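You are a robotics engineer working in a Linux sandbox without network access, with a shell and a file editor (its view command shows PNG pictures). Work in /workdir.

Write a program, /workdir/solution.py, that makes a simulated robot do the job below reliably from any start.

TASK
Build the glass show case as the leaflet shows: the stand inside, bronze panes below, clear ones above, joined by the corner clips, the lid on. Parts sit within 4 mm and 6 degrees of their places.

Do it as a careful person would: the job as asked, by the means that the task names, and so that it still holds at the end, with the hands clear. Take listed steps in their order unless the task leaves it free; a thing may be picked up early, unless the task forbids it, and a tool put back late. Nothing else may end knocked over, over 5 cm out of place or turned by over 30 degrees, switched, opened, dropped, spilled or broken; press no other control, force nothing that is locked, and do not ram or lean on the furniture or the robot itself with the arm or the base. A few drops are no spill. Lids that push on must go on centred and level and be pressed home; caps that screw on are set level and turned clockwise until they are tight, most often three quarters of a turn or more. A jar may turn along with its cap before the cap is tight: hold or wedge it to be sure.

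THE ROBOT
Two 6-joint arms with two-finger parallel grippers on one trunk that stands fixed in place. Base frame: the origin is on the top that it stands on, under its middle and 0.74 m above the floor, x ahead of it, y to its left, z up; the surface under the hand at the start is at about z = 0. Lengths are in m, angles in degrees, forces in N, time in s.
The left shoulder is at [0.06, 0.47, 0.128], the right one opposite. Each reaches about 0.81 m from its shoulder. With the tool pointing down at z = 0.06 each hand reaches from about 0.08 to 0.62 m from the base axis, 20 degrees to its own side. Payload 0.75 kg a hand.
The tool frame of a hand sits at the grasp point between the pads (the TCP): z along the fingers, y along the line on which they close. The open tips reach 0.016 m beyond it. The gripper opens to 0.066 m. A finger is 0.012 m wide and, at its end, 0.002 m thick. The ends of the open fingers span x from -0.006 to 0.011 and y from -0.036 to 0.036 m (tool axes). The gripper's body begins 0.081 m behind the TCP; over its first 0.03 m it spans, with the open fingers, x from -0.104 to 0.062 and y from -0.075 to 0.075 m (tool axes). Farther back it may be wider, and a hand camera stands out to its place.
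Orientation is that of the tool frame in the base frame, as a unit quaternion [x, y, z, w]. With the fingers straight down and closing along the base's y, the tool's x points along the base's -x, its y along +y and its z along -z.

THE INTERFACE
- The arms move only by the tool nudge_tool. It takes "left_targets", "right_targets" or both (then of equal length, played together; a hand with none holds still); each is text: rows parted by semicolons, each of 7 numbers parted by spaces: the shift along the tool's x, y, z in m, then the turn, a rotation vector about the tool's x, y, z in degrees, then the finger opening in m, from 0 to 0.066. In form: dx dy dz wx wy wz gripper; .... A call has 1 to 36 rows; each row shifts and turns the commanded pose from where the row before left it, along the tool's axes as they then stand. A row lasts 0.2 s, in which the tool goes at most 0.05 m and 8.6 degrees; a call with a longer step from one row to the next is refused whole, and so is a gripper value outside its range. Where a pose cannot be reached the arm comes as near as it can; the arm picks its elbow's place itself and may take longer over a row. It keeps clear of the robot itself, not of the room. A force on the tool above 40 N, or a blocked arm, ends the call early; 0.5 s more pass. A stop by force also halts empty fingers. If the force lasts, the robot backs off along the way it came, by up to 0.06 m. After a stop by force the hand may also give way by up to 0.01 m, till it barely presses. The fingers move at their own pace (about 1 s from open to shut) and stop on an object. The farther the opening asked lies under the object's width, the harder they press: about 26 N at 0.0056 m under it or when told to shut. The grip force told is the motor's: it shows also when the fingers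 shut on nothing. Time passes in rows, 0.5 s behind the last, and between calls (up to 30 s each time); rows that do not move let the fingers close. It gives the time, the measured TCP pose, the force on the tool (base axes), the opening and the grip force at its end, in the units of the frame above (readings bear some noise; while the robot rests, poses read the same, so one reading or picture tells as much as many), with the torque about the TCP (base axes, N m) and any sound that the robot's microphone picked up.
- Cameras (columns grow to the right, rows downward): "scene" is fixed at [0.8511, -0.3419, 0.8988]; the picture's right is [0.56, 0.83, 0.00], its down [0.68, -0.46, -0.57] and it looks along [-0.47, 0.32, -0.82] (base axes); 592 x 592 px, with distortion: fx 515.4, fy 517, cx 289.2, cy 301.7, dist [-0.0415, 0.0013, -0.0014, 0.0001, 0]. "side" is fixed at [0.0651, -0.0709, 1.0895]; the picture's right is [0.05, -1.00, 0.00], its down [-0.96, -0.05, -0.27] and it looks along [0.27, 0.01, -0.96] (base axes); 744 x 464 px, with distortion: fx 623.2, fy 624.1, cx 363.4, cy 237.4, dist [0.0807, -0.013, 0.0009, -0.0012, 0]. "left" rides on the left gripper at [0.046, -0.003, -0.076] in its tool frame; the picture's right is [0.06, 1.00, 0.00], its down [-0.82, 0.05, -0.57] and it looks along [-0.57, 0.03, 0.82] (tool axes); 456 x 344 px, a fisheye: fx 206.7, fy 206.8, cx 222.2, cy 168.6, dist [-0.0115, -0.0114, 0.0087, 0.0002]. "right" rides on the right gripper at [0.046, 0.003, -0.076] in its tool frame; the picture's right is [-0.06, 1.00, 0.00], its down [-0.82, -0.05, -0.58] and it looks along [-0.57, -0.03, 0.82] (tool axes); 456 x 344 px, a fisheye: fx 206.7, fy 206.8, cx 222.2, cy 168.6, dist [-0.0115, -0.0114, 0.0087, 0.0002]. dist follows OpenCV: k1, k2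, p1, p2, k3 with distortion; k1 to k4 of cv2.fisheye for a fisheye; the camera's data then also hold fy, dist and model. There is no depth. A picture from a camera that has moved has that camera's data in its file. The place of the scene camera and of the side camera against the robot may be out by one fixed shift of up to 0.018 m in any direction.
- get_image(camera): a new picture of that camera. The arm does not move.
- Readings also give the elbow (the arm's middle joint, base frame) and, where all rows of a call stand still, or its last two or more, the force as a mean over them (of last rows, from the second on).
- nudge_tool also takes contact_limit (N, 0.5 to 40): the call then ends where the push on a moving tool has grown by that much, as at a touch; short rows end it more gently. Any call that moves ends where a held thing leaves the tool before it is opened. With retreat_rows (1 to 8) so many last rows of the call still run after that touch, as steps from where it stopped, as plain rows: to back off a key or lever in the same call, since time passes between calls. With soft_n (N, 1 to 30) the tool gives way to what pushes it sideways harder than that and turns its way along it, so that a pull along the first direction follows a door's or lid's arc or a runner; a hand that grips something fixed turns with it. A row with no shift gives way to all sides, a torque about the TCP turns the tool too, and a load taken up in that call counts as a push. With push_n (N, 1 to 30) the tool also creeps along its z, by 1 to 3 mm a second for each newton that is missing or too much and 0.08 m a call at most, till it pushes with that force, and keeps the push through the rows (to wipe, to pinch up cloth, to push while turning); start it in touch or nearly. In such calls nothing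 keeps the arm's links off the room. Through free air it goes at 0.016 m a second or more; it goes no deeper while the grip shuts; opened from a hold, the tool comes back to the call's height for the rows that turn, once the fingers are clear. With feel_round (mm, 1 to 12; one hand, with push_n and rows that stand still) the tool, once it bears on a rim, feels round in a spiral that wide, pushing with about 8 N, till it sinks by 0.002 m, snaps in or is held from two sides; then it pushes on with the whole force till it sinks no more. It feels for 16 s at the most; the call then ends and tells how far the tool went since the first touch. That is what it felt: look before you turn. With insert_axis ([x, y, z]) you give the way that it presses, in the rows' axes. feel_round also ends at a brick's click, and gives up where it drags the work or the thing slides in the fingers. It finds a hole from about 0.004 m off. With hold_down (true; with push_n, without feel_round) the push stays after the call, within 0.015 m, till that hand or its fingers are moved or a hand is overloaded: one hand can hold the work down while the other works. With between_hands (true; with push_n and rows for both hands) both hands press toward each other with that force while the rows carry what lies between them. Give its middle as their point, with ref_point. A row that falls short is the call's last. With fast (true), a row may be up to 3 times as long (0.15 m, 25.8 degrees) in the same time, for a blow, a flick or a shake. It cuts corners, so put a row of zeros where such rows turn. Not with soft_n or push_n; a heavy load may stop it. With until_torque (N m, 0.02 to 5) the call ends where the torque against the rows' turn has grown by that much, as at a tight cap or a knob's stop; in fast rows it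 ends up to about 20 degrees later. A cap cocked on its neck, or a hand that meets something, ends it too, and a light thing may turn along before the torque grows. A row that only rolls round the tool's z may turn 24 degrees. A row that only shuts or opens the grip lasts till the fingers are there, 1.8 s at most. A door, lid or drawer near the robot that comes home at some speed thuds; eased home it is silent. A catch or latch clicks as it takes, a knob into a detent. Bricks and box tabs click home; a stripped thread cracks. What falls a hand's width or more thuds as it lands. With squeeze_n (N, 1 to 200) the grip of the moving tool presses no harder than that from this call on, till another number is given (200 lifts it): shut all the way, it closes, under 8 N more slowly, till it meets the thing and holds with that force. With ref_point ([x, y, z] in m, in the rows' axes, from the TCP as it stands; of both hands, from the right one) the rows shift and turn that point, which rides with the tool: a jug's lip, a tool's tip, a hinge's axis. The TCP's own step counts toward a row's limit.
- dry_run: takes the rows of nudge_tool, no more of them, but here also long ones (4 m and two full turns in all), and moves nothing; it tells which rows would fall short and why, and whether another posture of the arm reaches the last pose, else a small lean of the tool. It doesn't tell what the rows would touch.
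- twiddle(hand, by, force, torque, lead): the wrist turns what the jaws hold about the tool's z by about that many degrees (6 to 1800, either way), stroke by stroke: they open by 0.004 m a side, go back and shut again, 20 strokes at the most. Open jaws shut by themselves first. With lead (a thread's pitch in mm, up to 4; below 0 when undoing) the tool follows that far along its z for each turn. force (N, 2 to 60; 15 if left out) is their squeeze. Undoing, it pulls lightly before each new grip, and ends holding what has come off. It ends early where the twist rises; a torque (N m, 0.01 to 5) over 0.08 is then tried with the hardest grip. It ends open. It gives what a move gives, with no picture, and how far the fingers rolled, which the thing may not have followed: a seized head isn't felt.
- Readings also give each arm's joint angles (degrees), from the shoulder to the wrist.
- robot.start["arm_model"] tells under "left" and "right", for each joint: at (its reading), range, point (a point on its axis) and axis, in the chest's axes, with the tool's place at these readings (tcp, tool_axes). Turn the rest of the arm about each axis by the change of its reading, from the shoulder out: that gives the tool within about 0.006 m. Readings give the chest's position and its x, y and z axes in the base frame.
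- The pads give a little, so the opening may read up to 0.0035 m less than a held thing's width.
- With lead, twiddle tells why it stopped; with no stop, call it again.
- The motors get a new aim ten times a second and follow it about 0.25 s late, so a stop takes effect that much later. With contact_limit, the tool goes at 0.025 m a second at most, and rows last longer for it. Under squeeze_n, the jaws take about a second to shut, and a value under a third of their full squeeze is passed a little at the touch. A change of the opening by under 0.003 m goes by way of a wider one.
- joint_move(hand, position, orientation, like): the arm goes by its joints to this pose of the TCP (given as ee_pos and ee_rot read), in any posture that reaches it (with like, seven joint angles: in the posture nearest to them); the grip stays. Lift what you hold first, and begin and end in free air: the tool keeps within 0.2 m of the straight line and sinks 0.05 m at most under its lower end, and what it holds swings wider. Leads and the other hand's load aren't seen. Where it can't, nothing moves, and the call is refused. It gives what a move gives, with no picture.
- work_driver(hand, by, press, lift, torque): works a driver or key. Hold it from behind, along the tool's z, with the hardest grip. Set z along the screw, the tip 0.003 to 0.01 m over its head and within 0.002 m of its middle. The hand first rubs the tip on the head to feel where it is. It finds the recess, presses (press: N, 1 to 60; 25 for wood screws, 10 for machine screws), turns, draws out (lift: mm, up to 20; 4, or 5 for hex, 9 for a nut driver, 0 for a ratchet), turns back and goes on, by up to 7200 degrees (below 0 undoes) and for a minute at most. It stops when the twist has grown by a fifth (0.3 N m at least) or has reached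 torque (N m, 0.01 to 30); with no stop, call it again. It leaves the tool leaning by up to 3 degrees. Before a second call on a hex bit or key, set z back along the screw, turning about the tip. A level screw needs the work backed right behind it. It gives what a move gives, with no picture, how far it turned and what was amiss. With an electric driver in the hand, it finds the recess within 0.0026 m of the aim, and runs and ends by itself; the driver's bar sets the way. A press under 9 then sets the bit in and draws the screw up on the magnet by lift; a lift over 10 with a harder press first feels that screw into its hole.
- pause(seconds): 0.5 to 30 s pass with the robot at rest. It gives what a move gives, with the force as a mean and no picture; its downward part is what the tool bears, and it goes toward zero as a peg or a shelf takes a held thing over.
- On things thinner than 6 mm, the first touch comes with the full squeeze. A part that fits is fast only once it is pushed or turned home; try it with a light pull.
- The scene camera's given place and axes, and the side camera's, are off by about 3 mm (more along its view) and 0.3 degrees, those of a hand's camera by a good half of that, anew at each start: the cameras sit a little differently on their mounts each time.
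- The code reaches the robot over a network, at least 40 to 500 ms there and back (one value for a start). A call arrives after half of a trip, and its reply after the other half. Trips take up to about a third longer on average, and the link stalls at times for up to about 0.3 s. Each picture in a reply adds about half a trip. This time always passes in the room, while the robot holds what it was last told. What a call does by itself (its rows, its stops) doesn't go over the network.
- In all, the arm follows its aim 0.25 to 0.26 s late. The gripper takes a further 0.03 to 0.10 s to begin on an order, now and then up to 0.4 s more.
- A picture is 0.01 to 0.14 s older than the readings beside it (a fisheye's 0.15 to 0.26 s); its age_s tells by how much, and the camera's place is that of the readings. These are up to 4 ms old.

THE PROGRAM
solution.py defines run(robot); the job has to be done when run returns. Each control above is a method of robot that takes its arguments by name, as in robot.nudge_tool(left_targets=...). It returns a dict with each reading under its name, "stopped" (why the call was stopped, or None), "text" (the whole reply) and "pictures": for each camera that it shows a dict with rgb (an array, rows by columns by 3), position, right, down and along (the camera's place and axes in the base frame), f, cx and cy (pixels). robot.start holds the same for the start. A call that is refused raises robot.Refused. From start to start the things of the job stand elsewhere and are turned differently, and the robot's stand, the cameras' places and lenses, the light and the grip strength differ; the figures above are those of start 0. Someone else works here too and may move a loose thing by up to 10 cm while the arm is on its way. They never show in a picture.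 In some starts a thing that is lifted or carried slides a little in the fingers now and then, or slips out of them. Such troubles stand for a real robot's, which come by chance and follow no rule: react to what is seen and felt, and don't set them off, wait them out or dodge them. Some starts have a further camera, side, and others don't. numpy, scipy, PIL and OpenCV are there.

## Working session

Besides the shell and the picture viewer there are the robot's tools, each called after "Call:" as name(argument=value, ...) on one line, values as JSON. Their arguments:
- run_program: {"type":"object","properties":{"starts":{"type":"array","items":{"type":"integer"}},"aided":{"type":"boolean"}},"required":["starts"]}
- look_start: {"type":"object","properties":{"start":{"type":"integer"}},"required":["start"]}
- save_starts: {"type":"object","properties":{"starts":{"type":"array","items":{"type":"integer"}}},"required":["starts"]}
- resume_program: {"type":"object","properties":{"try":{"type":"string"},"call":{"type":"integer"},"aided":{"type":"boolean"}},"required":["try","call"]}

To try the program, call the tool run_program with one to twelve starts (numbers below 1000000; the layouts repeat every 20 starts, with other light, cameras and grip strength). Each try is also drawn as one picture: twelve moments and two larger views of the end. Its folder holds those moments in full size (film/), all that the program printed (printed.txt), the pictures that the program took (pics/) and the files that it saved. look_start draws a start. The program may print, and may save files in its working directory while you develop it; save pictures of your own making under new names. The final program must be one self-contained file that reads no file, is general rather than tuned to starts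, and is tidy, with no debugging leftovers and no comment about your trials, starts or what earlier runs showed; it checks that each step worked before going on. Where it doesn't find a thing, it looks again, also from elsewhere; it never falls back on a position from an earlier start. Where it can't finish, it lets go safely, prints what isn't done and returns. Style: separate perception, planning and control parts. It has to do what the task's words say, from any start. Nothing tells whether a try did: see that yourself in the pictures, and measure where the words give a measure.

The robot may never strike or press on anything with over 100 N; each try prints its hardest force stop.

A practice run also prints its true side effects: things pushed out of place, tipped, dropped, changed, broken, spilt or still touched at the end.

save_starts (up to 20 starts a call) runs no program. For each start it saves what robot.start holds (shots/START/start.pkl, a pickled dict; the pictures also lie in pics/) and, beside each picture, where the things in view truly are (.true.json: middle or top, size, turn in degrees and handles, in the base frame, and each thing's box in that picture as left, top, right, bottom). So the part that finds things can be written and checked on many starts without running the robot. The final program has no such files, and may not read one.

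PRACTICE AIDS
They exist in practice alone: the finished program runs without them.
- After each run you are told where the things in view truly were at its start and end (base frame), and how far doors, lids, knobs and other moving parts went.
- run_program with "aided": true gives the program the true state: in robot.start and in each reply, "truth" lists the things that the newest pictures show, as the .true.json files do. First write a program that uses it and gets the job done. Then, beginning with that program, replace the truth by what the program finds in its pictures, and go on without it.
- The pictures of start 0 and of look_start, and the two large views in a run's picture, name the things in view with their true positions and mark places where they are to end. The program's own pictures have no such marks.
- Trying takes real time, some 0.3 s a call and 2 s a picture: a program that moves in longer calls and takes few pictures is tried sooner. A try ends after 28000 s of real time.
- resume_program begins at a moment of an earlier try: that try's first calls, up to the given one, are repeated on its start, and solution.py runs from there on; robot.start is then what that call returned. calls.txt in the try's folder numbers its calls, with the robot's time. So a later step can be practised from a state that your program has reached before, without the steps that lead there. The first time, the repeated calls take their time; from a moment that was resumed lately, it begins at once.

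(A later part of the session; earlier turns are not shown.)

Call:
run_program(starts=[462,470,352,480,481,486,488,484,489,497,494,493], aided=true)

```text
start 462: the program ran to its end; ended at 1239 s after 615 calls; force stops 0; side effects: none; picture: runs/026_start462/film.png
truly, at the start (base frame, m): display stand middle [0.499, 0.326, 0.049], turned -139.0 degrees; case lid middle [0.325, -0.379, 0.037], turned 57.0 degrees; bronze pane middle [0.31, 0.175, 0.07], turned -90.0 degrees; clear pane middle [0.31, -0.175, 0.07], turned -90.0 degrees; corner clip middle [0.309, 0.406, 0.031], turned 150.0 degrees; bronze pane middle [0.352, 0.175, 0.07], turned -90.0 degrees; clear pane middle [0.352, -0.175, 0.07], turned -90.0 degrees; corner clip middle [0.29, 0.303, 0.031], turned 177.0 degrees; bronze pane middle [0.394, 0.175, 0.07], turned -90.0 degrees; clear pane middle [0.394, -0.175, 0.07], turned -90.0 degrees; corner clip middle [0.393, 0.444, 0.008], turned 158.0 degrees; bronze pane middle [0.436, 0.175, 0.07], turned -90.0 degrees; clear pane middle [0.436, -0.175, 0.07], turned -90.0 degrees; corner clip middle [0.404, 0.357, 0.031], turned -133.0 degrees; case plinth middle [0.305, 0.0, 0.029], turned -90.0 degrees; show case job board middle [0.335, 0.0, 0.016], turned -90.0 degrees
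truly, at the end (base frame, m): display stand middle [0.305, 0.0, 0.061], turned -150.0 degrees; case lid middle [0.306, 0.0, 0.26], turned -1.0 degrees; bronze pane middle [0.305, -0.061, 0.082], turned 180.0 degrees; clear pane middle [0.305, -0.061, 0.193], turned 180.0 degrees; corner clip middle [0.253, -0.053, 0.137], turned -180.0 degrees; bronze pane middle [0.244, 0.0, 0.082], turned 90.0 degrees; clear pane middle [0.307, 0.062, 0.193], turned 0.0 degrees; corner clip middle [0.359, 0.053, 0.137], turned 0.0 degrees; bronze pane middle [0.367, 0.0, 0.082], turned -90.0 degrees; clear pane middle [0.368, 0.001, 0.193], turned -90.0 degrees; corner clip middle [0.359, -0.053, 0.137], turned -90.0 degrees; bronze pane middle [0.305, 0.061, 0.082], turned 0.0 degrees; clear pane middle [0.245, 0.0, 0.193], turned -90.0 degrees; corner clip middle [0.253, 0.053, 0.137], turned 90.0 degrees; show case leaflet middle [0.61, -0.33, 0.133], turned -90.0 degrees
52   slide 10.0
Setback: the bronze pane lay badly in the fingers.
73   slide 10.0
Setback: there is no free way for the left arm.
105   slide 10.0
Setback: the bronze pane lay badly in the fingers.
125   slide 10.0
Setback: the bronze pane lay badly in the fingers.
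148   slide 10.0
221   slide 5.0
The show case is built.
calls 615 real 1972 in calls 1517

start 470: the program ran to its end; ended at 1202 s after 575 calls; force stops 0; side effects: none; picture: runs/026_start470/film.png
truly, at the start (base frame, m): display stand middle [0.404, 0.319, 0.049], turned 61.0 degrees; case lid middle [0.31, -0.426, 0.037], turned 129.0 degrees; bronze pane middle [0.26, 0.125, 0.07], turned -90.0 degrees; clear pane middle [0.26, -0.225, 0.07], turned -90.0 degrees; corner clip middle [0.206, 0.407, 0.014], turned 24.0 degrees; bronze pane middle [0.302, 0.125, 0.07], turned -90.0 degrees; clear pane middle [0.302, -0.225, 0.07], turned -90.0 degrees; corner clip middle [0.243, 0.293, 0.031], turned 100.0 degrees; bronze pane middle [0.344, 0.125, 0.07], turned -90.0 degrees; clear pane middle [0.344, -0.225, 0.07], turned -90.0 degrees; corner clip middle [0.375, 0.403, 0.016], turned 120.0 degrees; bronze pane middle [0.386, 0.125, 0.07], turned -90.0 degrees; clear pane middle [0.386, -0.225, 0.07], turned -90.0 degrees; corner clip middle [0.324, 0.269, 0.031], turned 102.0 degrees; case plinth middle [0.255, -0.05, 0.029], turned -90.0 degrees; show case job board middle [0.285, -0.05, 0.016], turned -90.0 degrees
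truly, at the end (base frame, m): display stand middle [0.255, -0.05, 0.061], turned 32.0 degrees; case lid middle [0.254, -0.049, 0.26], turned 91.0 degrees; bronze pane middle [0.316, -0.049, 0.082], turned -90.0 degrees; clear pane middle [0.255, 0.012, 0.193], turned -180.0 degrees; corner clip middle [0.307, -0.103, 0.137], turned 0.0 degrees; bronze pane middle [0.255, -0.111, 0.082], turned -180.0 degrees; clear pane middle [0.255, -0.111, 0.193], turned -180.0 degrees; corner clip middle [0.203, -0.103, 0.137], turned -180.0 degrees; bronze pane middle [0.194, -0.05, 0.082], turned -90.0 degrees; clear pane middle [0.194, -0.05, 0.193], turned 90.0 degrees; corner clip middle [0.203, 0.003, 0.137], turned 90.0 degrees; bronze pane middle [0.255, 0.011, 0.082], turned 0.0 degrees; clear pane middle [0.315, -0.049, 0.193], turned 90.0 degrees; corner clip middle [0.307, 0.003, 0.137], turned 0.0 degrees; show case leaflet middle [0.56, -0.38, 0.133], turned -90.0 degrees; case plinth middle [0.255, -0.05, 0.029], turned -90.0 degrees
59   slide 10.0
Setback: the bronze pane lay badly in the fingers.
Setback: the clip lay badly in the fingers.
Setback: the left arm: out of reach.
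Setback: the left arm: out of reach.
The show case is built.
calls 575 real 1835 in calls 1462

start 352: the program ran to its end; ended at 1241 s after 560 calls; force stops 0; side effects: none; picture: runs/026_start352/film.png
truly, at the start (base frame, m): display stand middle [0.535, 0.374, 0.034], turned -126.0 degrees; case lid middle [0.382, -0.412, 0.037], turned 113.0 degrees; bronze pane middle [0.31, 0.175, 0.07], turned -90.0 degrees; clear pane middle [0.31, -0.175, 0.07], turned -90.0 degrees; corner clip middle [0.315, 0.399, 0.031], turned 103.0 degrees; bronze pane middle [0.352, 0.175, 0.07], turned -90.0 degrees; clear pane middle [0.352, -0.175, 0.07], turned -90.0 degrees; corner clip middle [0.291, 0.3, 0.031], turned 137.0 degrees; bronze pane middle [0.394, 0.175, 0.07], turned -90.0 degrees; clear pane middle [0.394, -0.175, 0.07], turned -90.0 degrees; corner clip middle [0.364, 0.414, 0.031], turned 15.0 degrees; bronze pane middle [0.436, 0.175, 0.07], turned -90.0 degrees; clear pane middle [0.436, -0.175, 0.07], turned -90.0 degrees; corner clip middle [0.385, 0.295, 0.031], turned -180.0 degrees; case plinth middle [0.305, 0.0, 0.029], turned -90.0 degrees; show case job board middle [0.335, 0.0, 0.016], turned -90.0 degrees
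truly, at the end (base frame, m): display stand middle [0.305, 0.0, 0.061], turned 70.0 degrees; case lid middle [0.304, -0.002, 0.26], turned 90.0 degrees; bronze pane middle [0.305, 0.062, 0.082], turned 0.0 degrees; clear pane middle [0.366, 0.0, 0.193], turned -90.0 degrees; corner clip middle [0.359, 0.054, 0.137], turned 0.0 degrees; bronze pane middle [0.305, -0.061, 0.082], turned 0.0 degrees; clear pane middle [0.243, 0.0, 0.193], turned -90.0 degrees; corner clip middle [0.359, -0.053, 0.137], turned -90.0 degrees; bronze pane middle [0.243, 0.0, 0.082], turned 90.0 degrees; clear pane middle [0.305, 0.061, 0.193], turned 0.0 degrees; corner clip middle [0.252, -0.053, 0.137], turned -180.0 degrees; bronze pane middle [0.367, 0.0, 0.082], turned -90.0 degrees; clear pane middle [0.304, -0.062, 0.193], turned -180.0 degrees; corner clip middle [0.252, 0.054, 0.137], turned 90.0 degrees; show case leaflet middle [0.61, -0.33, 0.133], turned -90.0 degrees
Setback: the stand is not where it was.
Setback: there is no free way for the left arm.
137   slide 5.0
171   slide 15.0
Setback: the bronze pane lay badly in the fingers.
Setback: the right arm refused a move: row 4 steps farther than a row can; nothing moved.
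Setback: the right arm refused a move: row 4 steps farther than a row can; nothing moved.
The show case is built.
calls 558 real 1940 in calls 1474

start 480: the program ran to its end; ended at 1122 s after 521 calls; force stops 0; side effects: none; picture: runs/026_start480/film.png
truly, at the start (base frame, m): display stand middle [0.545, 0.352, 0.019], turned 83.0 degrees; case lid middle [0.364, -0.406, 0.037], turned -104.0 degrees; bronze pane middle [0.31, 0.175, 0.07], turned -90.0 degrees; clear pane middle [0.31, -0.175, 0.07], turned -90.0 degrees; corner clip middle [0.347, 0.368, 0.031], turned 16.0 degrees; bronze pane middle [0.352, 0.175, 0.07], turned -90.0 degrees; clear pane middle [0.352, -0.175, 0.07], turned -90.0 degrees; corner clip middle [0.307, 0.288, 0.031], turned 73.0 degrees; bronze pane middle [0.394, 0.175, 0.07], turned -90.0 degrees; clear pane middle [0.394, -0.175, 0.07], turned -90.0 degrees; corner clip middle [0.425, 0.382, 0.031], turned 103.0 degrees; bronze pane middle [0.436, 0.175, 0.07], turned -90.0 degrees; clear pane middle [0.436, -0.175, 0.07], turned -90.0 degrees; corner clip middle [0.389, 0.309, 0.031], turned -12.0 degrees; case plinth middle [0.305, 0.0, 0.029], turned -90.0 degrees; show case job board middle [0.335, 0.0, 0.016], turned -90.0 degrees
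truly, at the end (base frame, m): display stand middle [0.306, -0.001, 0.061], turned 60.0 degrees; case lid middle [0.306, 0.0, 0.26], turned 180.0 degrees; bronze pane middle [0.305, -0.061, 0.082], turned 0.0 degrees; clear pane middle [0.366, -0.001, 0.193], turned -90.0 degrees; corner clip middle [0.252, -0.053, 0.137], turned 180.0 degrees; bronze pane middle [0.366, 0.0, 0.082], turned -90.0 degrees; clear pane middle [0.244, 0.0, 0.193], turned 90.0 degrees; corner clip middle [0.358, 0.052, 0.137], turned 0.0 degrees; bronze pane middle [0.244, 0.0, 0.082], turned 90.0 degrees; clear pane middle [0.305, 0.061, 0.193], turned 0.0 degrees; corner clip middle [0.357, -0.053, 0.137], turned -90.0 degrees; bronze pane middle [0.305, 0.061, 0.082], turned 180.0 degrees; clear pane middle [0.304, -0.062, 0.193], turned 180.0 degrees; corner clip middle [0.252, 0.053, 0.137], turned 90.0 degrees; show case leaflet middle [0.61, -0.33, 0.133], turned -90.0 degrees
The show case is built.
calls 521 real 1640 in calls 1306

start 481: the program ran to its end; ended at 1372 s after 675 calls; force stops 0; side effects: none; picture: runs/026_start481/film.png
truly, at the start (base frame, m): display stand middle [0.382, 0.41, 0.019], turned -172.0 degrees; case lid middle [0.307, -0.423, 0.037], turned -4.0 degrees; bronze pane middle [0.26, 0.125, 0.07], turned -90.0 degrees; clear pane middle [0.26, -0.225, 0.07], turned -90.0 degrees; corner clip middle [0.182, 0.337, 0.031], turned 101.0 degrees; bronze pane middle [0.302, 0.125, 0.07], turned -90.0 degrees; clear pane middle [0.302, -0.225, 0.07], turned -90.0 degrees; corner clip middle [0.229, 0.251, 0.031], turned -44.0 degrees; bronze pane middle [0.344, 0.125, 0.07], turned -90.0 degrees; clear pane middle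 [0.344, -0.225, 0.07], turned -90.0 degrees; corner clip middle [0.339, 0.406, 0.014], turned 151.0 degrees; bronze pane middle [0.386, 0.125, 0.07], turned -90.0 degrees; clear pane middle [0.386, -0.225, 0.07], turned -90.0 degrees; corner clip middle [0.335, 0.245, 0.031], turned 180.0 degrees; show case leaflet middle [0.56, -0.38, 0.133], turned -90.0 degrees; case plinth middle [0.255, -0.05, 0.029], turned -90.0 degrees
truly, at the end (base frame, m): display stand middle [0.256, -0.051, 0.061], turned 104.0 degrees; case lid middle [0.255, -0.049, 0.26], turned 0.0 degrees; bronze pane middle [0.255, -0.111, 0.082], turned -180.0 degrees; clear pane middle [0.255, 0.013, 0.193], turned -180.0 degrees; corner clip middle [0.203, 0.004, 0.137], turned 90.0 degrees; bronze pane middle [0.194, -0.051, 0.082], turned 90.0 degrees; clear pane middle [0.194, -0.05, 0.193], turned 90.0 degrees; corner clip middle [0.308, 0.005, 0.137], turned 0.0 degrees; bronze pane middle [0.256, 0.012, 0.082], turned -180.0 degrees; clear pane middle [0.317, -0.047, 0.193], turned -90.0 degrees; corner clip middle [0.308, -0.103, 0.137], turned -90.0 degrees; bronze pane middle [0.317, -0.05, 0.082], turned -90.0 degrees; clear pane middle [0.255, -0.111, 0.193], turned -180.0 degrees; corner clip middle [0.203, -0.103, 0.137], turned 180.0 degrees; show case leaflet middle [0.56, -0.38, 0.133], turned -90.0 degrees; case plinth middle [0.256, -0.05, 0.029], turned -90.0 degrees
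128   slide 25.0
Setback: the bronze pane lay badly in the fingers.
242   slide 10.0
Setback: the bronze pane lay badly in the fingers.
Setback: the clip lay badly in the fingers.
473   slide 10.0
Setback: the clear pane lay badly in the fingers.
493   slide 10.0
Setback: the clear pane lay badly in the fingers.
The show case is built.
calls 675 real 2040 in calls 1640

start 486: the program ran to its end; ended at 979 s after 473 calls; force stops 0; side effects: none; picture: runs/026_start486/film.png
truly, at the start (base frame, m): display stand middle [0.43, 0.455, 0.019], turned 178.0 degrees; case lid middle [0.335, -0.414, 0.037], turned -177.0 degrees; bronze pane middle [0.31, 0.175, 0.07], turned -90.0 degrees; clear pane middle [0.31, -0.175, 0.07], turned -90.0 degrees; corner clip middle [0.262, 0.402, 0.031], turned -24.0 degrees; bronze pane middle [0.352, 0.175, 0.07], turned -90.0 degrees; clear pane middle [0.352, -0.175, 0.07], turned -90.0 degrees; corner clip middle [0.267, 0.344, 0.031], turned -167.0 degrees; bronze pane middle [0.394, 0.175, 0.07], turned -90.0 degrees; clear pane middle [0.394, -0.175, 0.07], turned -90.0 degrees; corner clip middle [0.333, 0.419, 0.031], turned -50.0 degrees; bronze pane middle [0.436, 0.175, 0.07], turned -90.0 degrees; clear pane middle [0.436, -0.175, 0.07], turned -90.0 degrees; corner clip middle [0.334, 0.331, 0.031], turned -52.0 degrees; case plinth middle [0.305, 0.0, 0.029], turned -90.0 degrees; show case job board middle [0.335, 0.0, 0.016], turned -90.0 degrees
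truly, at the end (base frame, m): display stand middle [0.306, 0.0, 0.061], turned 81.0 degrees; case lid middle [0.303, 0.0, 0.26], turned 180.0 degrees; bronze pane middle [0.306, -0.061, 0.082], turned 0.0 degrees; clear pane middle [0.305, 0.062, 0.193], turned 0.0 degrees; corner clip middle [0.251, -0.053, 0.137], turned 180.0 degrees; bronze pane middle [0.366, 0.0, 0.082], turned -90.0 degrees; clear pane middle [0.243, 0.0, 0.193], turned 90.0 degrees; corner clip middle [0.358, 0.054, 0.137], turned 0.0 degrees; bronze pane middle [0.243, 0.0, 0.082], turned 90.0 degrees; clear pane middle [0.366, 0.001, 0.193], turned -90.0 degrees; corner clip middle [0.358, -0.053, 0.137], turned -90.0 degrees; bronze pane middle [0.305, 0.062, 0.082], turned 180.0 degrees; clear pane middle [0.305, -0.061, 0.193], turned 180.0 degrees; corner clip middle [0.251, 0.054, 0.137], turned 90.0 degrees; show case leaflet middle [0.61, -0.33, 0.133], turned -90.0 degrees
405   slide 5.0
The show case is built.
calls 473 real 1545 in calls 1147

start 488: the program ran to its end; ended at 1119 s after 546 calls; force stops 0; side effects: none; picture: runs/026_start488/film.png
truly, at the start (base frame, m): display stand middle [0.445, 0.239, 0.049], turned -21.0 degrees; case lid middle [0.342, -0.467, 0.037], turned -144.0 degrees; bronze pane middle [0.26, 0.125, 0.07], turned -90.0 degrees; clear pane middle [0.26, -0.225, 0.07], turned -90.0 degrees; corner clip middle [0.223, 0.323, 0.031], turned 51.0 degrees; bronze pane middle [0.302, 0.125, 0.07], turned -90.0 degrees; clear pane middle [0.302, -0.225, 0.07], turned -90.0 degrees; corner clip middle [0.266, 0.254, 0.031], turned 100.0 degrees; bronze pane middle [0.344, 0.125, 0.07], turned -90.0 degrees;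 clear pane middle [0.344, -0.225, 0.07], turned -90.0 degrees; corner clip middle [0.294, 0.412, 0.008], turned -169.0 degrees; bronze pane middle [0.386, 0.125, 0.07], turned -90.0 degrees; clear pane middle [0.386, -0.225, 0.07], turned -90.0 degrees; corner clip middle [0.345, 0.29, 0.031], turned -28.0 degrees; case plinth middle [0.255, -0.05, 0.029], turned -90.0 degrees; show case job board middle [0.285, -0.05, 0.016], turned -90.0 degrees
truly, at the end (base frame, m): display stand middle [0.256, -0.051, 0.061], turned 9.0 degrees; case lid middle [0.256, -0.049, 0.26], turned 180.0 degrees; bronze pane middle [0.255, -0.111, 0.082], turned -180.0 degrees; clear pane middle [0.258, 0.012, 0.193], turned -180.0 degrees; corner clip middle [0.309, 0.003, 0.137], turned 0.0 degrees; bronze pane middle [0.317, -0.05, 0.082], turned -90.0 degrees; clear pane middle [0.318, -0.049, 0.193], turned -90.0 degrees; corner clip middle [0.202, 0.003, 0.137], turned 90.0 degrees; bronze pane middle [0.255, 0.011, 0.082], turned -180.0 degrees; clear pane middle [0.255, -0.111, 0.193], turned 180.0 degrees; corner clip middle [0.31, -0.102, 0.137], turned -90.0 degrees; bronze pane middle [0.194, -0.05, 0.082], turned -90.0 degrees; clear pane middle [0.194, -0.049, 0.193], turned 90.0 degrees; corner clip middle [0.202, -0.102, 0.137], turned 180.0 degrees; show case leaflet middle [0.56, -0.38, 0.133], turned -90.0 degrees; case plinth middle [0.255, -0.05, 0.029], turned -90.0 degrees
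The show case is built.
calls 546 real 1764 in calls 1426

start 484: the program ran to its end; ended at 981 s after 490 calls; force stops 0; side effects: none; picture: runs/026_start484/film.png
truly, at the start (base frame, m): display stand middle [0.443, 0.265, 0.049], turned 168.0 degrees; case lid middle [0.29, -0.473, 0.036], turned -127.0 degrees; bronze pane middle [0.26, 0.125, 0.07], turned -90.0 degrees; clear pane middle [0.26, -0.225, 0.07], turned -90.0 degrees; corner clip middle [0.318, 0.399, 0.016], turned -166.0 degrees; bronze pane middle [0.302, 0.125, 0.07], turned -90.0 degrees; clear pane middle [0.302, -0.225, 0.07], turned -90.0 degrees; corner clip middle [0.229, 0.248, 0.031], turned -92.0 degrees; bronze pane middle [0.344, 0.125, 0.07], turned -90.0 degrees; clear pane middle [0.344, -0.225, 0.07], turned -90.0 degrees; corner clip middle [0.336, 0.339, 0.031], turned 29.0 degrees; bronze pane middle [0.386, 0.125, 0.07], turned -90.0 degrees; clear pane middle [0.386, -0.225, 0.07], turned -90.0 degrees; corner clip middle [0.34, 0.235, 0.031], turned -44.0 degrees; case plinth middle [0.255, -0.05, 0.029], turned -90.0 degrees; show case job board middle [0.285, -0.05, 0.016], turned -90.0 degrees
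truly, at the end (base frame, m): display stand middle [0.255, -0.05, 0.061], turned -41.0 degrees; case lid middle [0.257, -0.048, 0.26], turned 90.0 degrees; bronze pane middle [0.255, -0.111, 0.082], turned -180.0 degrees; clear pane middle [0.195, -0.049, 0.193], turned 90.0 degrees; corner clip middle [0.202, -0.103, 0.137], turned -180.0 degrees; bronze pane middle [0.194, -0.05, 0.082], turned -90.0 degrees; clear pane middle [0.254, 0.013, 0.193], turned 180.0 degrees; corner clip middle [0.307, -0.102, 0.137], turned -90.0 degrees; bronze pane middle [0.255, 0.012, 0.082], turned -180.0 degrees; clear pane middle [0.317, -0.048, 0.193], turned -90.0 degrees; corner clip middle [0.202, 0.004, 0.137], turned 90.0 degrees; bronze pane middle [0.316, -0.05, 0.082], turned -90.0 degrees; clear pane middle [0.254, -0.11, 0.193], turned -180.0 degrees; corner clip middle [0.307, 0.004, 0.137], turned 0.0 degrees; show case leaflet middle [0.561, -0.398, 0.133], turned -90.0 degrees; case plinth middle [0.255, -0.05, 0.029], turned -90.0 degrees
304   slide 5.0
The show case is built.
calls 490 real 1500 in calls 1221

start 489: the program ran to its end; ended at 1186 s after 525 calls; force stops 0; side effects: none; picture: runs/026_start489/film.png
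truly, at the start (base frame, m): display stand middle [0.387, 0.254, 0.049], turned 132.0 degrees; case lid middle [0.298, -0.485, 0.034], turned 1.0 degrees; bronze pane middle [0.26, 0.125, 0.07], turned -90.0 degrees; clear pane middle [0.26, -0.225, 0.07], turned -90.0 degrees; corner clip middle [0.242, 0.396, 0.016], turned 174.0 degrees; bronze pane middle [0.302, 0.125, 0.07], turned -90.0 degrees; clear pane middle [0.302, -0.225, 0.07], turned -90.0 degrees; corner clip middle [0.196, 0.269, 0.031], turned 113.0 degrees; bronze pane middle [0.344, 0.125, 0.07], turned -90.0 degrees; clear pane middle [0.344, -0.225, 0.07], turned -90.0 degrees; corner clip middle [0.303, 0.39, 0.016], turned -145.0 degrees; bronze pane middle [0.386, 0.125, 0.07], turned -90.0 degrees; clear pane middle [0.386, -0.225, 0.07], turned -90.0 degrees; corner clip middle [0.316, 0.264, 0.031], turned -144.0 degrees; case plinth middle [0.255, -0.05, 0.029], turned -90.0 degrees; show case job board middle [0.285, -0.05, 0.016], turned -90.0 degrees
truly, at the end (base frame, m): display stand middle [0.255, -0.05, 0.061], turned 131.0 degrees; case lid middle [0.256, -0.049, 0.26], turned 0.0 degrees; bronze pane middle [0.256, -0.112, 0.082], turned -180.0 degrees; clear pane middle [0.316, -0.049, 0.193], turned -90.0 degrees; corner clip middle [0.202, -0.104, 0.137], turned -180.0 degrees; bronze pane middle [0.194, -0.05, 0.082], turned -90.0 degrees; clear pane middle [0.255, 0.012, 0.193], turned -180.0 degrees; corner clip middle [0.307, -0.104, 0.137], turned -90.0 degrees; bronze pane middle [0.255, 0.012, 0.082], turned -180.0 degrees; clear pane middle [0.254, -0.111, 0.193], turned -180.0 degrees; corner clip middle [0.203, 0.003, 0.137], turned 90.0 degrees; bronze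 pane middle [0.316, -0.05, 0.082], turned -90.0 degrees; clear pane middle [0.194, -0.052, 0.193], turned 90.0 degrees; corner clip middle [0.307, 0.003, 0.137], turned 0.0 degrees; show case leaflet middle [0.56, -0.38, 0.133], turned -90.0 degrees; case plinth middle [0.255, -0.05, 0.029], turned -90.0 degrees
136   slide 25.0
Setback: the bronze pane lay badly in the fingers.
Setback: the right arm: stopped in row 10 (right hand): the held thing left the tool; the commanded pose is now the measured one.
The show case is built.
calls 525 real 1658 in calls 1334

start 497: the program ran to its end; ended at 1008 s after 524 calls; force stops 0; side effects: none; picture: runs/026_start497/film.png
truly, at the start (base frame, m): display stand middle [0.428, 0.26, 0.049], turned -84.0 degrees; case lid middle [0.342, -0.484, 0.035], turned -116.0 degrees; bronze pane middle [0.26, 0.125, 0.07], turned -90.0 degrees; clear pane middle [0.26, -0.225, 0.07], turned -90.0 degrees; corner clip middle [0.273, 0.356, 0.031], turned -56.0 degrees; bronze pane middle [0.302, 0.125, 0.07], turned -90.0 degrees; clear pane middle [0.302, -0.225, 0.07], turned -90.0 degrees; corner clip middle [0.277, 0.243, 0.031], turned -134.0 degrees; bronze pane middle [0.344, 0.125, 0.07], turned -90.0 degrees; clear pane middle [0.344, -0.225, 0.07], turned -90.0 degrees; corner clip middle [0.36, 0.402, 0.016], turned 52.0 degrees; bronze pane middle [0.386, 0.125, 0.07], turned -90.0 degrees; clear pane middle [0.386, -0.225, 0.07], turned -90.0 degrees; corner clip middle [0.335, 0.245, 0.031], turned -180.0 degrees; show case leaflet middle [0.56, -0.38, 0.133], turned -90.0 degrees; case plinth middle [0.255, -0.05, 0.029], turned -90.0 degrees
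truly, at the end (base frame, m): display stand middle [0.255, -0.051, 0.061], turned -10.0 degrees; case lid middle [0.255, -0.049, 0.26], turned 90.0 degrees; bronze pane middle [0.194, -0.05, 0.082], turned -90.0 degrees; clear pane middle [0.255, 0.012, 0.193], turned -180.0 degrees; corner clip middle [0.307, -0.102, 0.137], turned -90.0 degrees; bronze pane middle [0.255, -0.111, 0.082], turned -180.0 degrees; clear pane middle [0.316, -0.048, 0.193], turned -90.0 degrees; corner clip middle [0.203, 0.004, 0.137], turned 90.0 degrees; bronze pane middle [0.316, -0.05, 0.082], turned -90.0 degrees; clear pane middle [0.194, -0.05, 0.193], turned 90.0 degrees; corner clip middle [0.307, 0.004, 0.137], turned 0.0 degrees; bronze pane middle [0.255, 0.012, 0.082], turned 0.0 degrees; clear pane middle [0.254, -0.111, 0.193], turned -180.0 degrees; corner clip middle [0.202, -0.103, 0.137], turned 180.0 degrees; show case leaflet middle [0.56, -0.38, 0.133], turned -90.0 degrees; case plinth middle [0.255, -0.05, 0.029], turned -90.0 degrees
61   slide 25.0
Setback: the bronze pane lay badly in the fingers.
182   slide 10.0
Setback: the bronze pane lay badly in the fingers.
The show case is built.
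calls 524 real 1570 in calls 1241

start 494: the program ran to its end; ended at 1248 s after 553 calls; force stops 0; side effects: none; picture: runs/026_start494/film.png
truly, at the start (base frame, m): display stand middle [0.465, 0.348, 0.049], turned -154.0 degrees; case lid middle [0.347, -0.443, 0.037], turned 176.0 degrees; bronze pane middle [0.31, 0.125, 0.07], turned -90.0 degrees; clear pane middle [0.31, -0.225, 0.07], turned -90.0 degrees; corner clip middle [0.355, 0.322, 0.031], turned 176.0 degrees; bronze pane middle [0.352, 0.125, 0.07], turned -90.0 degrees; clear pane middle [0.352, -0.225, 0.07], turned -90.0 degrees; corner clip middle [0.293, 0.271, 0.031], turned -34.0 degrees; bronze pane middle [0.394, 0.125, 0.07], turned -90.0 degrees; clear pane middle [0.394, -0.225, 0.07], turned -90.0 degrees; corner clip middle [0.396, 0.372, 0.031], turned -137.0 degrees; bronze pane middle [0.436, 0.125, 0.07], turned -90.0 degrees; clear pane middle [0.436, -0.225, 0.07], turned -90.0 degrees; corner clip middle [0.408, 0.243, 0.031], turned 157.0 degrees; show case leaflet middle [0.61, -0.38, 0.133], turned -90.0 degrees; case plinth middle [0.305, -0.05, 0.029], turned -90.0 degrees
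truly, at the end (base frame, m): display stand middle [0.305, -0.05, 0.061], turned 176.0 degrees; case lid middle [0.306, -0.049, 0.26], turned 0.0 degrees; bronze pane middle [0.305, -0.111, 0.082], turned -180.0 degrees; clear pane middle [0.304, 0.013, 0.193], turned -180.0 degrees; corner clip middle [0.357, 0.004, 0.137], turned 0.0 degrees; bronze pane middle [0.366, -0.049, 0.082], turned -90.0 degrees; clear pane middle [0.366, -0.048, 0.193], turned -90.0 degrees; corner clip middle [0.252, 0.004, 0.137], turned 90.0 degrees; bronze pane middle [0.305, 0.012, 0.082], turned 0.0 degrees; clear pane middle [0.305, -0.11, 0.193], turned -180.0 degrees; corner clip middle [0.357, -0.102, 0.137], turned -89.0 degrees; bronze pane middle [0.244, -0.05, 0.082], turned -90.0 degrees; clear pane middle [0.244, -0.05, 0.193], turned -90.0 degrees; corner clip middle [0.252, -0.102, 0.137], turned -180.0 degrees; show case leaflet middle [0.61, -0.38, 0.133], turned -90.0 degrees; case plinth middle [0.305, -0.05, 0.029], turned -90.0 degrees
Setback: the bronze pane slipped out of the left hand.
The show case is built.
calls 553 real 1882 in calls 1496

start 493: the program ran to its end; ended at 260 s after 93 calls; force stops 0; side effects: none; picture: runs/026_start493/film.png
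truly, at the start (base frame, m): display stand middle [0.387, 0.245, 0.049], turned -174.0 degrees; case lid middle [0.299, -0.396, 0.037], turned -170.0 degrees; bronze pane middle [0.26, 0.125, 0.07], turned -90.0 degrees; clear pane middle [0.26, -0.225, 0.07], turned -90.0 degrees; corner clip middle [0.197, 0.36, 0.031], turned -75.0 degrees; bronze pane middle [0.302, 0.125, 0.07], turned -90.0 degrees; clear pane middle [0.302, -0.225, 0.07], turned -90.0 degrees; corner clip middle [0.226, 0.309, 0.031], turned -135.0 degrees; bronze pane middle [0.344, 0.125, 0.07], turned -90.0 degrees; clear pane middle [0.344, -0.225, 0.07], turned -90.0 degrees; corner clip middle [0.288, 0.402, 0.016], turned -77.0 degrees; bronze pane middle [0.386, 0.125, 0.07], turned -90.0 degrees; clear pane middle [0.386, -0.225, 0.07], turned -90.0 degrees; corner clip middle [0.356, 0.343, 0.031], turned -90.0 degrees; show case leaflet middle [0.568, -0.363, 0.133], turned -90.0 degrees; case plinth middle [0.255, -0.05, 0.029], turned -90.0 degrees
truly, at the end (base frame, m): display stand middle [0.255, -0.05, 0.061], turned -143.0 degrees; case lid middle [0.299, -0.396, 0.037], turned -170.0 degrees; bronze pane middle [0.244, 0.092, 0.034], turned -91.0 degrees; clear pane middle [0.26, -0.225, 0.07], turned -90.0 degrees; corner clip middle [0.197, 0.36, 0.031], turned -75.0 degrees; bronze pane middle [0.306, 0.125, 0.07], turned -90.0 degrees; clear pane middle [0.302, -0.225, 0.07], turned -90.0 degrees; corner clip middle [0.226, 0.309, 0.031], turned -135.0 degrees; bronze pane middle [0.344, 0.125, 0.07], turned -90.0 degrees; clear pane middle [0.344, -0.225, 0.07], turned -90.0 degrees; corner clip middle [0.288, 0.402, 0.016], turned -77.0 degrees; bronze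 pane middle [0.386, 0.125, 0.07], turned -90.0 degrees; clear pane middle [0.386, -0.225, 0.07], turned -90.0 degrees; corner clip middle [0.356, 0.343, 0.031], turned -90.0 degrees; show case leaflet middle [0.568, -0.363, 0.133], turned -90.0 degrees; case plinth middle [0.255, -0.05, 0.029], turned -90.0 degrees
Setback: the right arm: stopped in row 9 (right hand): the held thing left the tool; the commanded pose is now the measured one.
Giving up: a bronze pane cannot be found.
Not built in: 4 x bronze pane, 4 x clip, 4 x clear pane, 1 x lid.
calls 93 real 423 in calls 259
```

```bash
cd /workdir; grep -v "judged\|meas " runs/026_start493/trace.txt | sed -n 1,200p | cut -c1-190 | tail -62; python3 dev/slides.py "026_*"
```

```text
22 EXPLORED lid 43.6 -346.1 14.4 | stand 132.0 295.4 15.3 | clip -29.4 347.7 31.3 | clip -47.7 404.4 31.3 | clip 109.5 384.2 31.0 | clip 43.4 445.4 15.9
22 recover
22 FETCH stand left from 132.0 295.4 15.3 rest 0 lean 15 t 164
23    moved l 15 off -1.2 -0.8 -0.1 -0.0 -0.2 0.0 
25    moved l 6 off -0.6 0.3 -1.5 -0.2 0.1 -0.1 
27    moved l 5 off 0.4 1.6 0.2 -0.0 -0.1 0.0 
28    hold -1.8 -0.0 -3.0 -0.3 0.6 -0.2
28 DELIVER left to 0.0 0.0 27.0 final cost 0.1 lean 15
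28 insert
29    moved l 20 off -0.6 -1.3 -4.0 0.3 0.0 -0.2 
30    moved r 29 off 1.2 0.4 1.3 0.4 -0.1 0.0 
30   watcher at -113.1 -51.2 177.2
32    hold -1.1 -0.1 -3.9 -0.3 0.7 -0.2
32   survey keys -3.9 -1.5 42.5 | -3.8 -1.5 43.8 | -3.7 -1.4 45.0 | -3.9 -1.5 43.8 rot 0.0 5.9 -0.2 seat 0.0 0.0 0.0 0.0 0.0 0.0 w 42.7
33    moved l 5 off -0.1 -0.4 0.1 -0.1 0.2 -0.2 
35    lined 0.3 0.6 -0.1 | 0.3 0.6 -0.2 rot -0.6 -0.2 -0.1
37    hold -0.9 -0.2 -4.0 -0.5 0.5 0.0
37   survey keys -1.7 -1.5 24.7 | -1.7 -1.5 25.8 | -1.6 -1.5 27.1 | -1.7 -1.5 26.0 rot -0.4 5.9 -0.1 seat 0.0 0.0 0.0 0.0 0.0 0.0 w 42.7
37    lined 0.3 0.5 -0.1 | 0.3 0.5 -0.1 rot -0.5 -0.0 0.1
38    stroked, above aim by 0.9 at -1.0 -1.2 42.5
39    moved l 22 off -0.4 -0.1 -2.2 0.2 -0.0 0.0 contact
40    moved l 3 off -0.1 -0.4 2.7 -0.3 -0.1 -0.0 contact
42    hold -1.5 -0.0 -3.6 -0.2 1.8 0.0
42   survey keys -0.6 -0.0 0.0 | -0.6 -0.0 0.3 | -0.6 -0.0 0.2 | -0.6 -0.0 -0.1 rot 1.0 0.4 -0.1 seat 0.0 0.0 0.0 0.0 0.0 0.0 w 42.7
42   ENTERED
42 true_up
42 let_go
44    moved l 6 off 0.5 -1.6 0.5 -0.3 -0.1 0.2 
46 CHECKED stand -0.7 -0.3 0.3 0.2 0.7 -0.1
46 FETCH bronze pane right from 5.0 175.0 15.0 rest - lean 30 t 272
47    moved l 20 off 0.2 -1.0 0.5 -0.0 -0.2 -0.0 
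48    moved r 28 off -0.4 -0.3 0.3 -0.0 -0.2 0.2 
50    moved r 8 off 0.0 0.2 -0.1 0.2 -0.1 -0.2 
52    moved r 4 off -0.7 -0.1 -1.6 -0.1 0.0 0.3 
53   slide 0.0
54    moved r 2 off -0.7 -0.2 0.3 -0.1 0.0 0.3 
55   slide 0.0
55 DELIVER right to -0.0 -61.0 27.3 final cost 1.1 lean 30
55 insert
58 TROUBLE the right arm: stopped in row 9 (right hand): the held thing left the tool; the commanded pose is now the measured one
58 recover
59 search
60    moved l 13 off 2.0 1.9 1.6 -0.0 0.1 -0.0 
62    moved l 26 off 0.5 -2.4 2.2 -0.2 -0.1 -0.0 
64    moved l 7 off 0.3 -1.4 2.8 0.0 -0.3 -0.2 
66    moved l 34 off 0.2 0.9 1.2 -0.0 -0.1 0.2 
68    moved l 13 off 0.4 0.6 0.9 -0.1 0.0 -0.1 
70    moved l 12 off -1.1 -0.0 0.2 0.1 -0.1 -0.1 
72    moved l 4 off 0.3 -0.4 -0.6 -0.1 -0.1 0.1 
74    moved l 15 off 0.4 -0.7 -2.4 0.1 0.3 -0.0 
76    moved l 8 off 1.3 1.5 -0.2 0.2 0.2 0.1 
78    moved l 1 off 1.2 0.6 -0.2 0.0 0.1 -0.0 
80    moved r 13 off 1.0 0.0 -0.2 0.3 -0.2 0.0 
82    moved r 13 off -1.3 0.3 -1.8 0.0 0.2 0.2 
84    moved r 7 off -0.4 -2.3 2.9 0.2 -0.1 0.1 
86    moved r 16 off 0.3 -1.2 1.6 0.3 0.0 0.2 
88    moved r 18 off -0.8 1.3 0.8 0.3 0.2 0.2 
90    moved r 22 off -0.3 0.7 1.6 0.1 -0.0 -0.1 
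91 finish
91 recover
92    moved l 13 off 3.4 0.4 0.8 -0.2 -0.3 0.1 
93    moved r 27 off 0.8 0.2 0.4 0.2 0.0 0.0 
352 75 l bronze pane moved [ 1.  0. -7.] w 4.6 after 53s 
352 170 l bronze pane moved [  0.   1. -16.] w 4.2 after 2s moved l 4 0.0
352 227 l bronze pane moved [-0.  0. -6.] w 4.5 after 41s moved l 6 0.1
462 124 l bronze pane moved [-0.  3. -6.] w 4.7 after 2s moved l 4 -0.1
484 375 r clear pane moved [ 1.  1. -6.] w 4.2 after 14s moved r 11 -0.1
486 96 l bronze pane moved [-0.  0. -7.] w 4.2 after 12s moved l 29 0.1
486 317 r clear pane moved [ 2. -1. -7.] w 4.2 after 22s moved r 53 0.0
488 148 l bronze pane moved [ 0.  1. -5.] w 4.4 after 21s moved l 18 -0.1
489 480 r case lid moved [ -28.  -54. -123.] w 0.0 after 20s 
493 56 r bronze pane moved [  11.   61. -124.] w 0.0 after 8s 
494 144 l bronze pane moved [ -2.  -2. -36.] w 0.0 after 4s 
```

View /workdir/runs/026_start493/film.png

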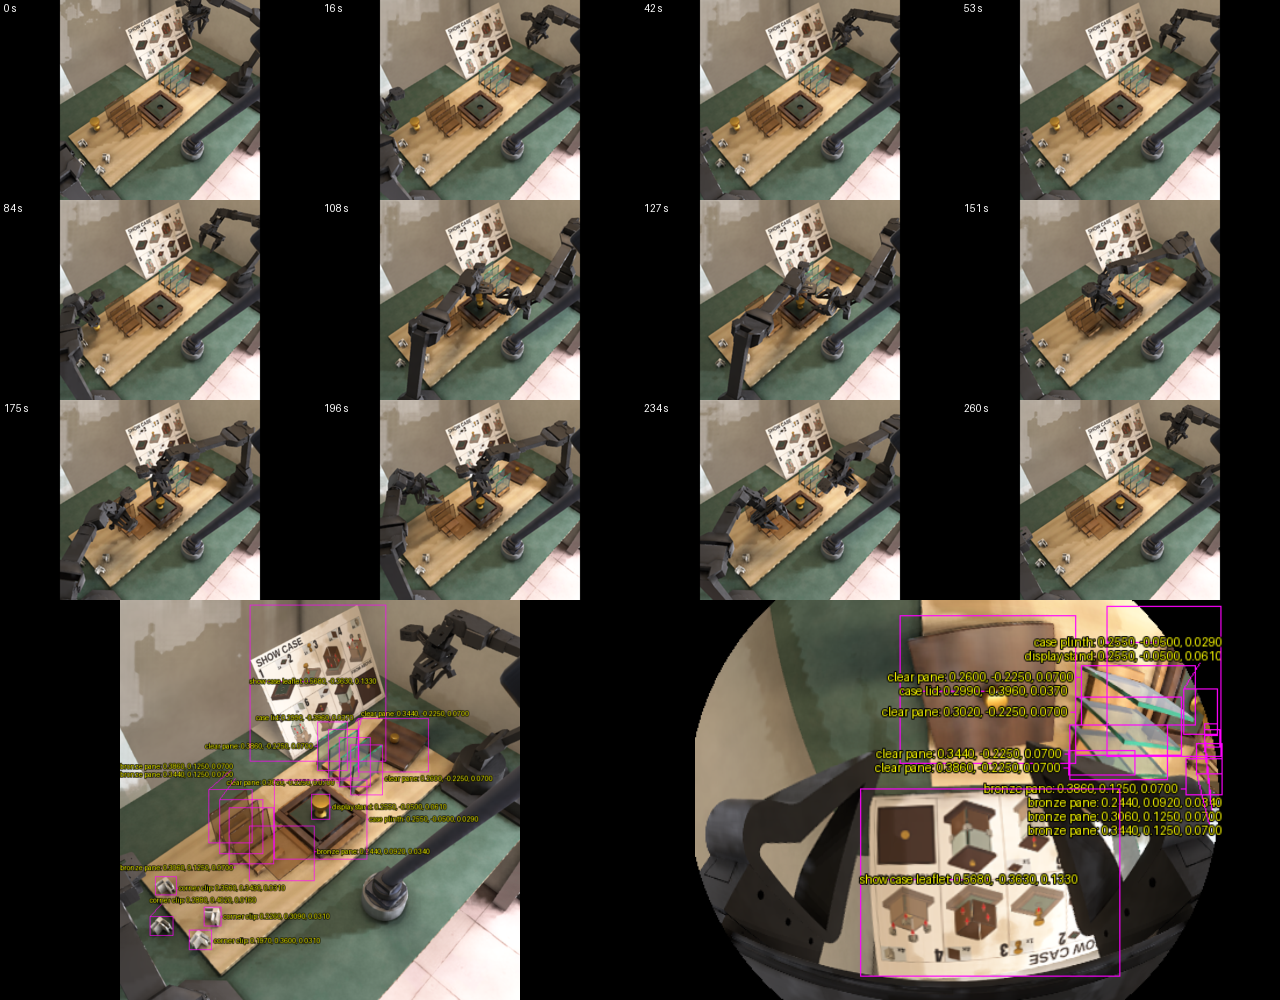

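```bash
cd /workdir; for b in $(ls runs | cut -c1-3 | sort -u); do n=$(ls -d runs/${b}_* | wc -l); echo "$b n=$n built=$(grep -l 'show case is built' runs/${b}_*/printed.txt 2>/dev/null | wc -l)"; grep -H "left the tool\|slipped out\|Giving up" runs/${b}_*/printed.txt 2>/dev/null | sed 's/runs\///; s/\/printed.txt//; s/; the commanded.*//' | cut -c1-130; done | tail -90
```

```text
002 n=1 built=0
003 n=1 built=0
004 n=1 built=0
005 n=1 built=0
006 n=3 built=0
007 n=1 built=0
008 n=1 built=0
009 n=1 built=0
010 n=1 built=0
011 n=1 built=0
012 n=1 built=0
013 n=1 built=0
014 n=1 built=0
015 n=1 built=0
016 n=12 built=0
017 n=1 built=0
017_start23:Giving up: a bronze pane cannot be found.
018 n=12 built=9
018_start304:Giving up: too many steps have failed.
018_start305:Giving up: too many steps have failed.
018_start308:Setback: the right arm: stopped in row 1 (left hand): the held thing left the tool
018_start308:Setback: the left arm: stopped in row 6 (left hand): the held thing left the tool
018_start308:Giving up: too many steps have failed.
019 n=12 built=9
019_start321:Giving up: a clip cannot be found.
019_start325:Giving up: too many steps have failed.
019_start328:Setback: the left arm: stopped in row 6 (left hand): the held thing left the tool
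019_start328:Giving up: too many steps have failed.
019_start331:Setback: the left arm: stopped in row 11 (left hand): the held thing left the tool
019_start331:Setback: the bronze pane slipped out of the left hand.
019_start336:Setback: the bronze pane slipped out of the right hand.
020 n=12 built=10
020_start340:Setback: the clear pane slipped out of the right hand.
020_start348:Giving up: too many steps have failed.
020_start349:Setback: the right arm: stopped in row 13 (right hand): the held thing left the tool
020_start350:Setback: the left arm: stopped in row 7 (left hand): the held thing left the tool
020_start352:Setback: the clear pane slipped out of the right hand.
020_start362:Setback: the right arm: stopped in row 26 (right hand): the held thing left the tool
020_start362:Giving up: a clear pane cannot be found.
021 n=12 built=11
021_start368:Setback: the right arm: stopped in row 10 (right hand): the held thing left the tool
021_start368:Giving up: a clear pane cannot be found.
021_start371:Setback: the right arm: stopped in row 10 (right hand): the held thing left the tool
022 n=12 built=10
022_start400:Setback: the stand slipped out of the left hand.
022_start402:Giving up: too many steps have failed.
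022_start406:Setback: the clear pane slipped out of the right hand.
022_start414:Setback: the bronze pane slipped out of the right hand.
022_start414:Giving up: a clear pane cannot be found.
022_start419:Setback: the right arm: stopped in row 10 (right hand): the held thing left the tool
023 n=6 built=0
023_start435:Giving up: something is in the way of the right hand.
024 n=12 built=9
024_start340:Giving up: too many steps have failed.
024_start362:Giving up: too many steps have failed.
024_start368:Setback: the right arm: stopped in row 7 (right hand): the held thing left the tool
024_start406:Giving up: too many steps have failed.
025 n=12 built=12
025_start340:Setback: the clear pane slipped out of the right hand.
025_start362:Setback: the left arm: stopped in row 8 (left hand): the held thing left the tool
025_start414:Setback: the right arm: stopped in row 7 (right hand): the held thing left the tool
025_start462:Setback: the left arm: stopped in row 4 (left hand): the held thing left the tool
025_start466:Setback: the lid slipped out of the right hand.
026 n=12 built=11
026_start489:Setback: the right arm: stopped in row 10 (right hand): the held thing left the tool
026_start493:Setback: the right arm: stopped in row 9 (right hand): the held thing left the tool
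026_start493:Giving up: a bronze pane cannot be found.
026_start494:Setback: the bronze pane slipped out of the left hand.
```

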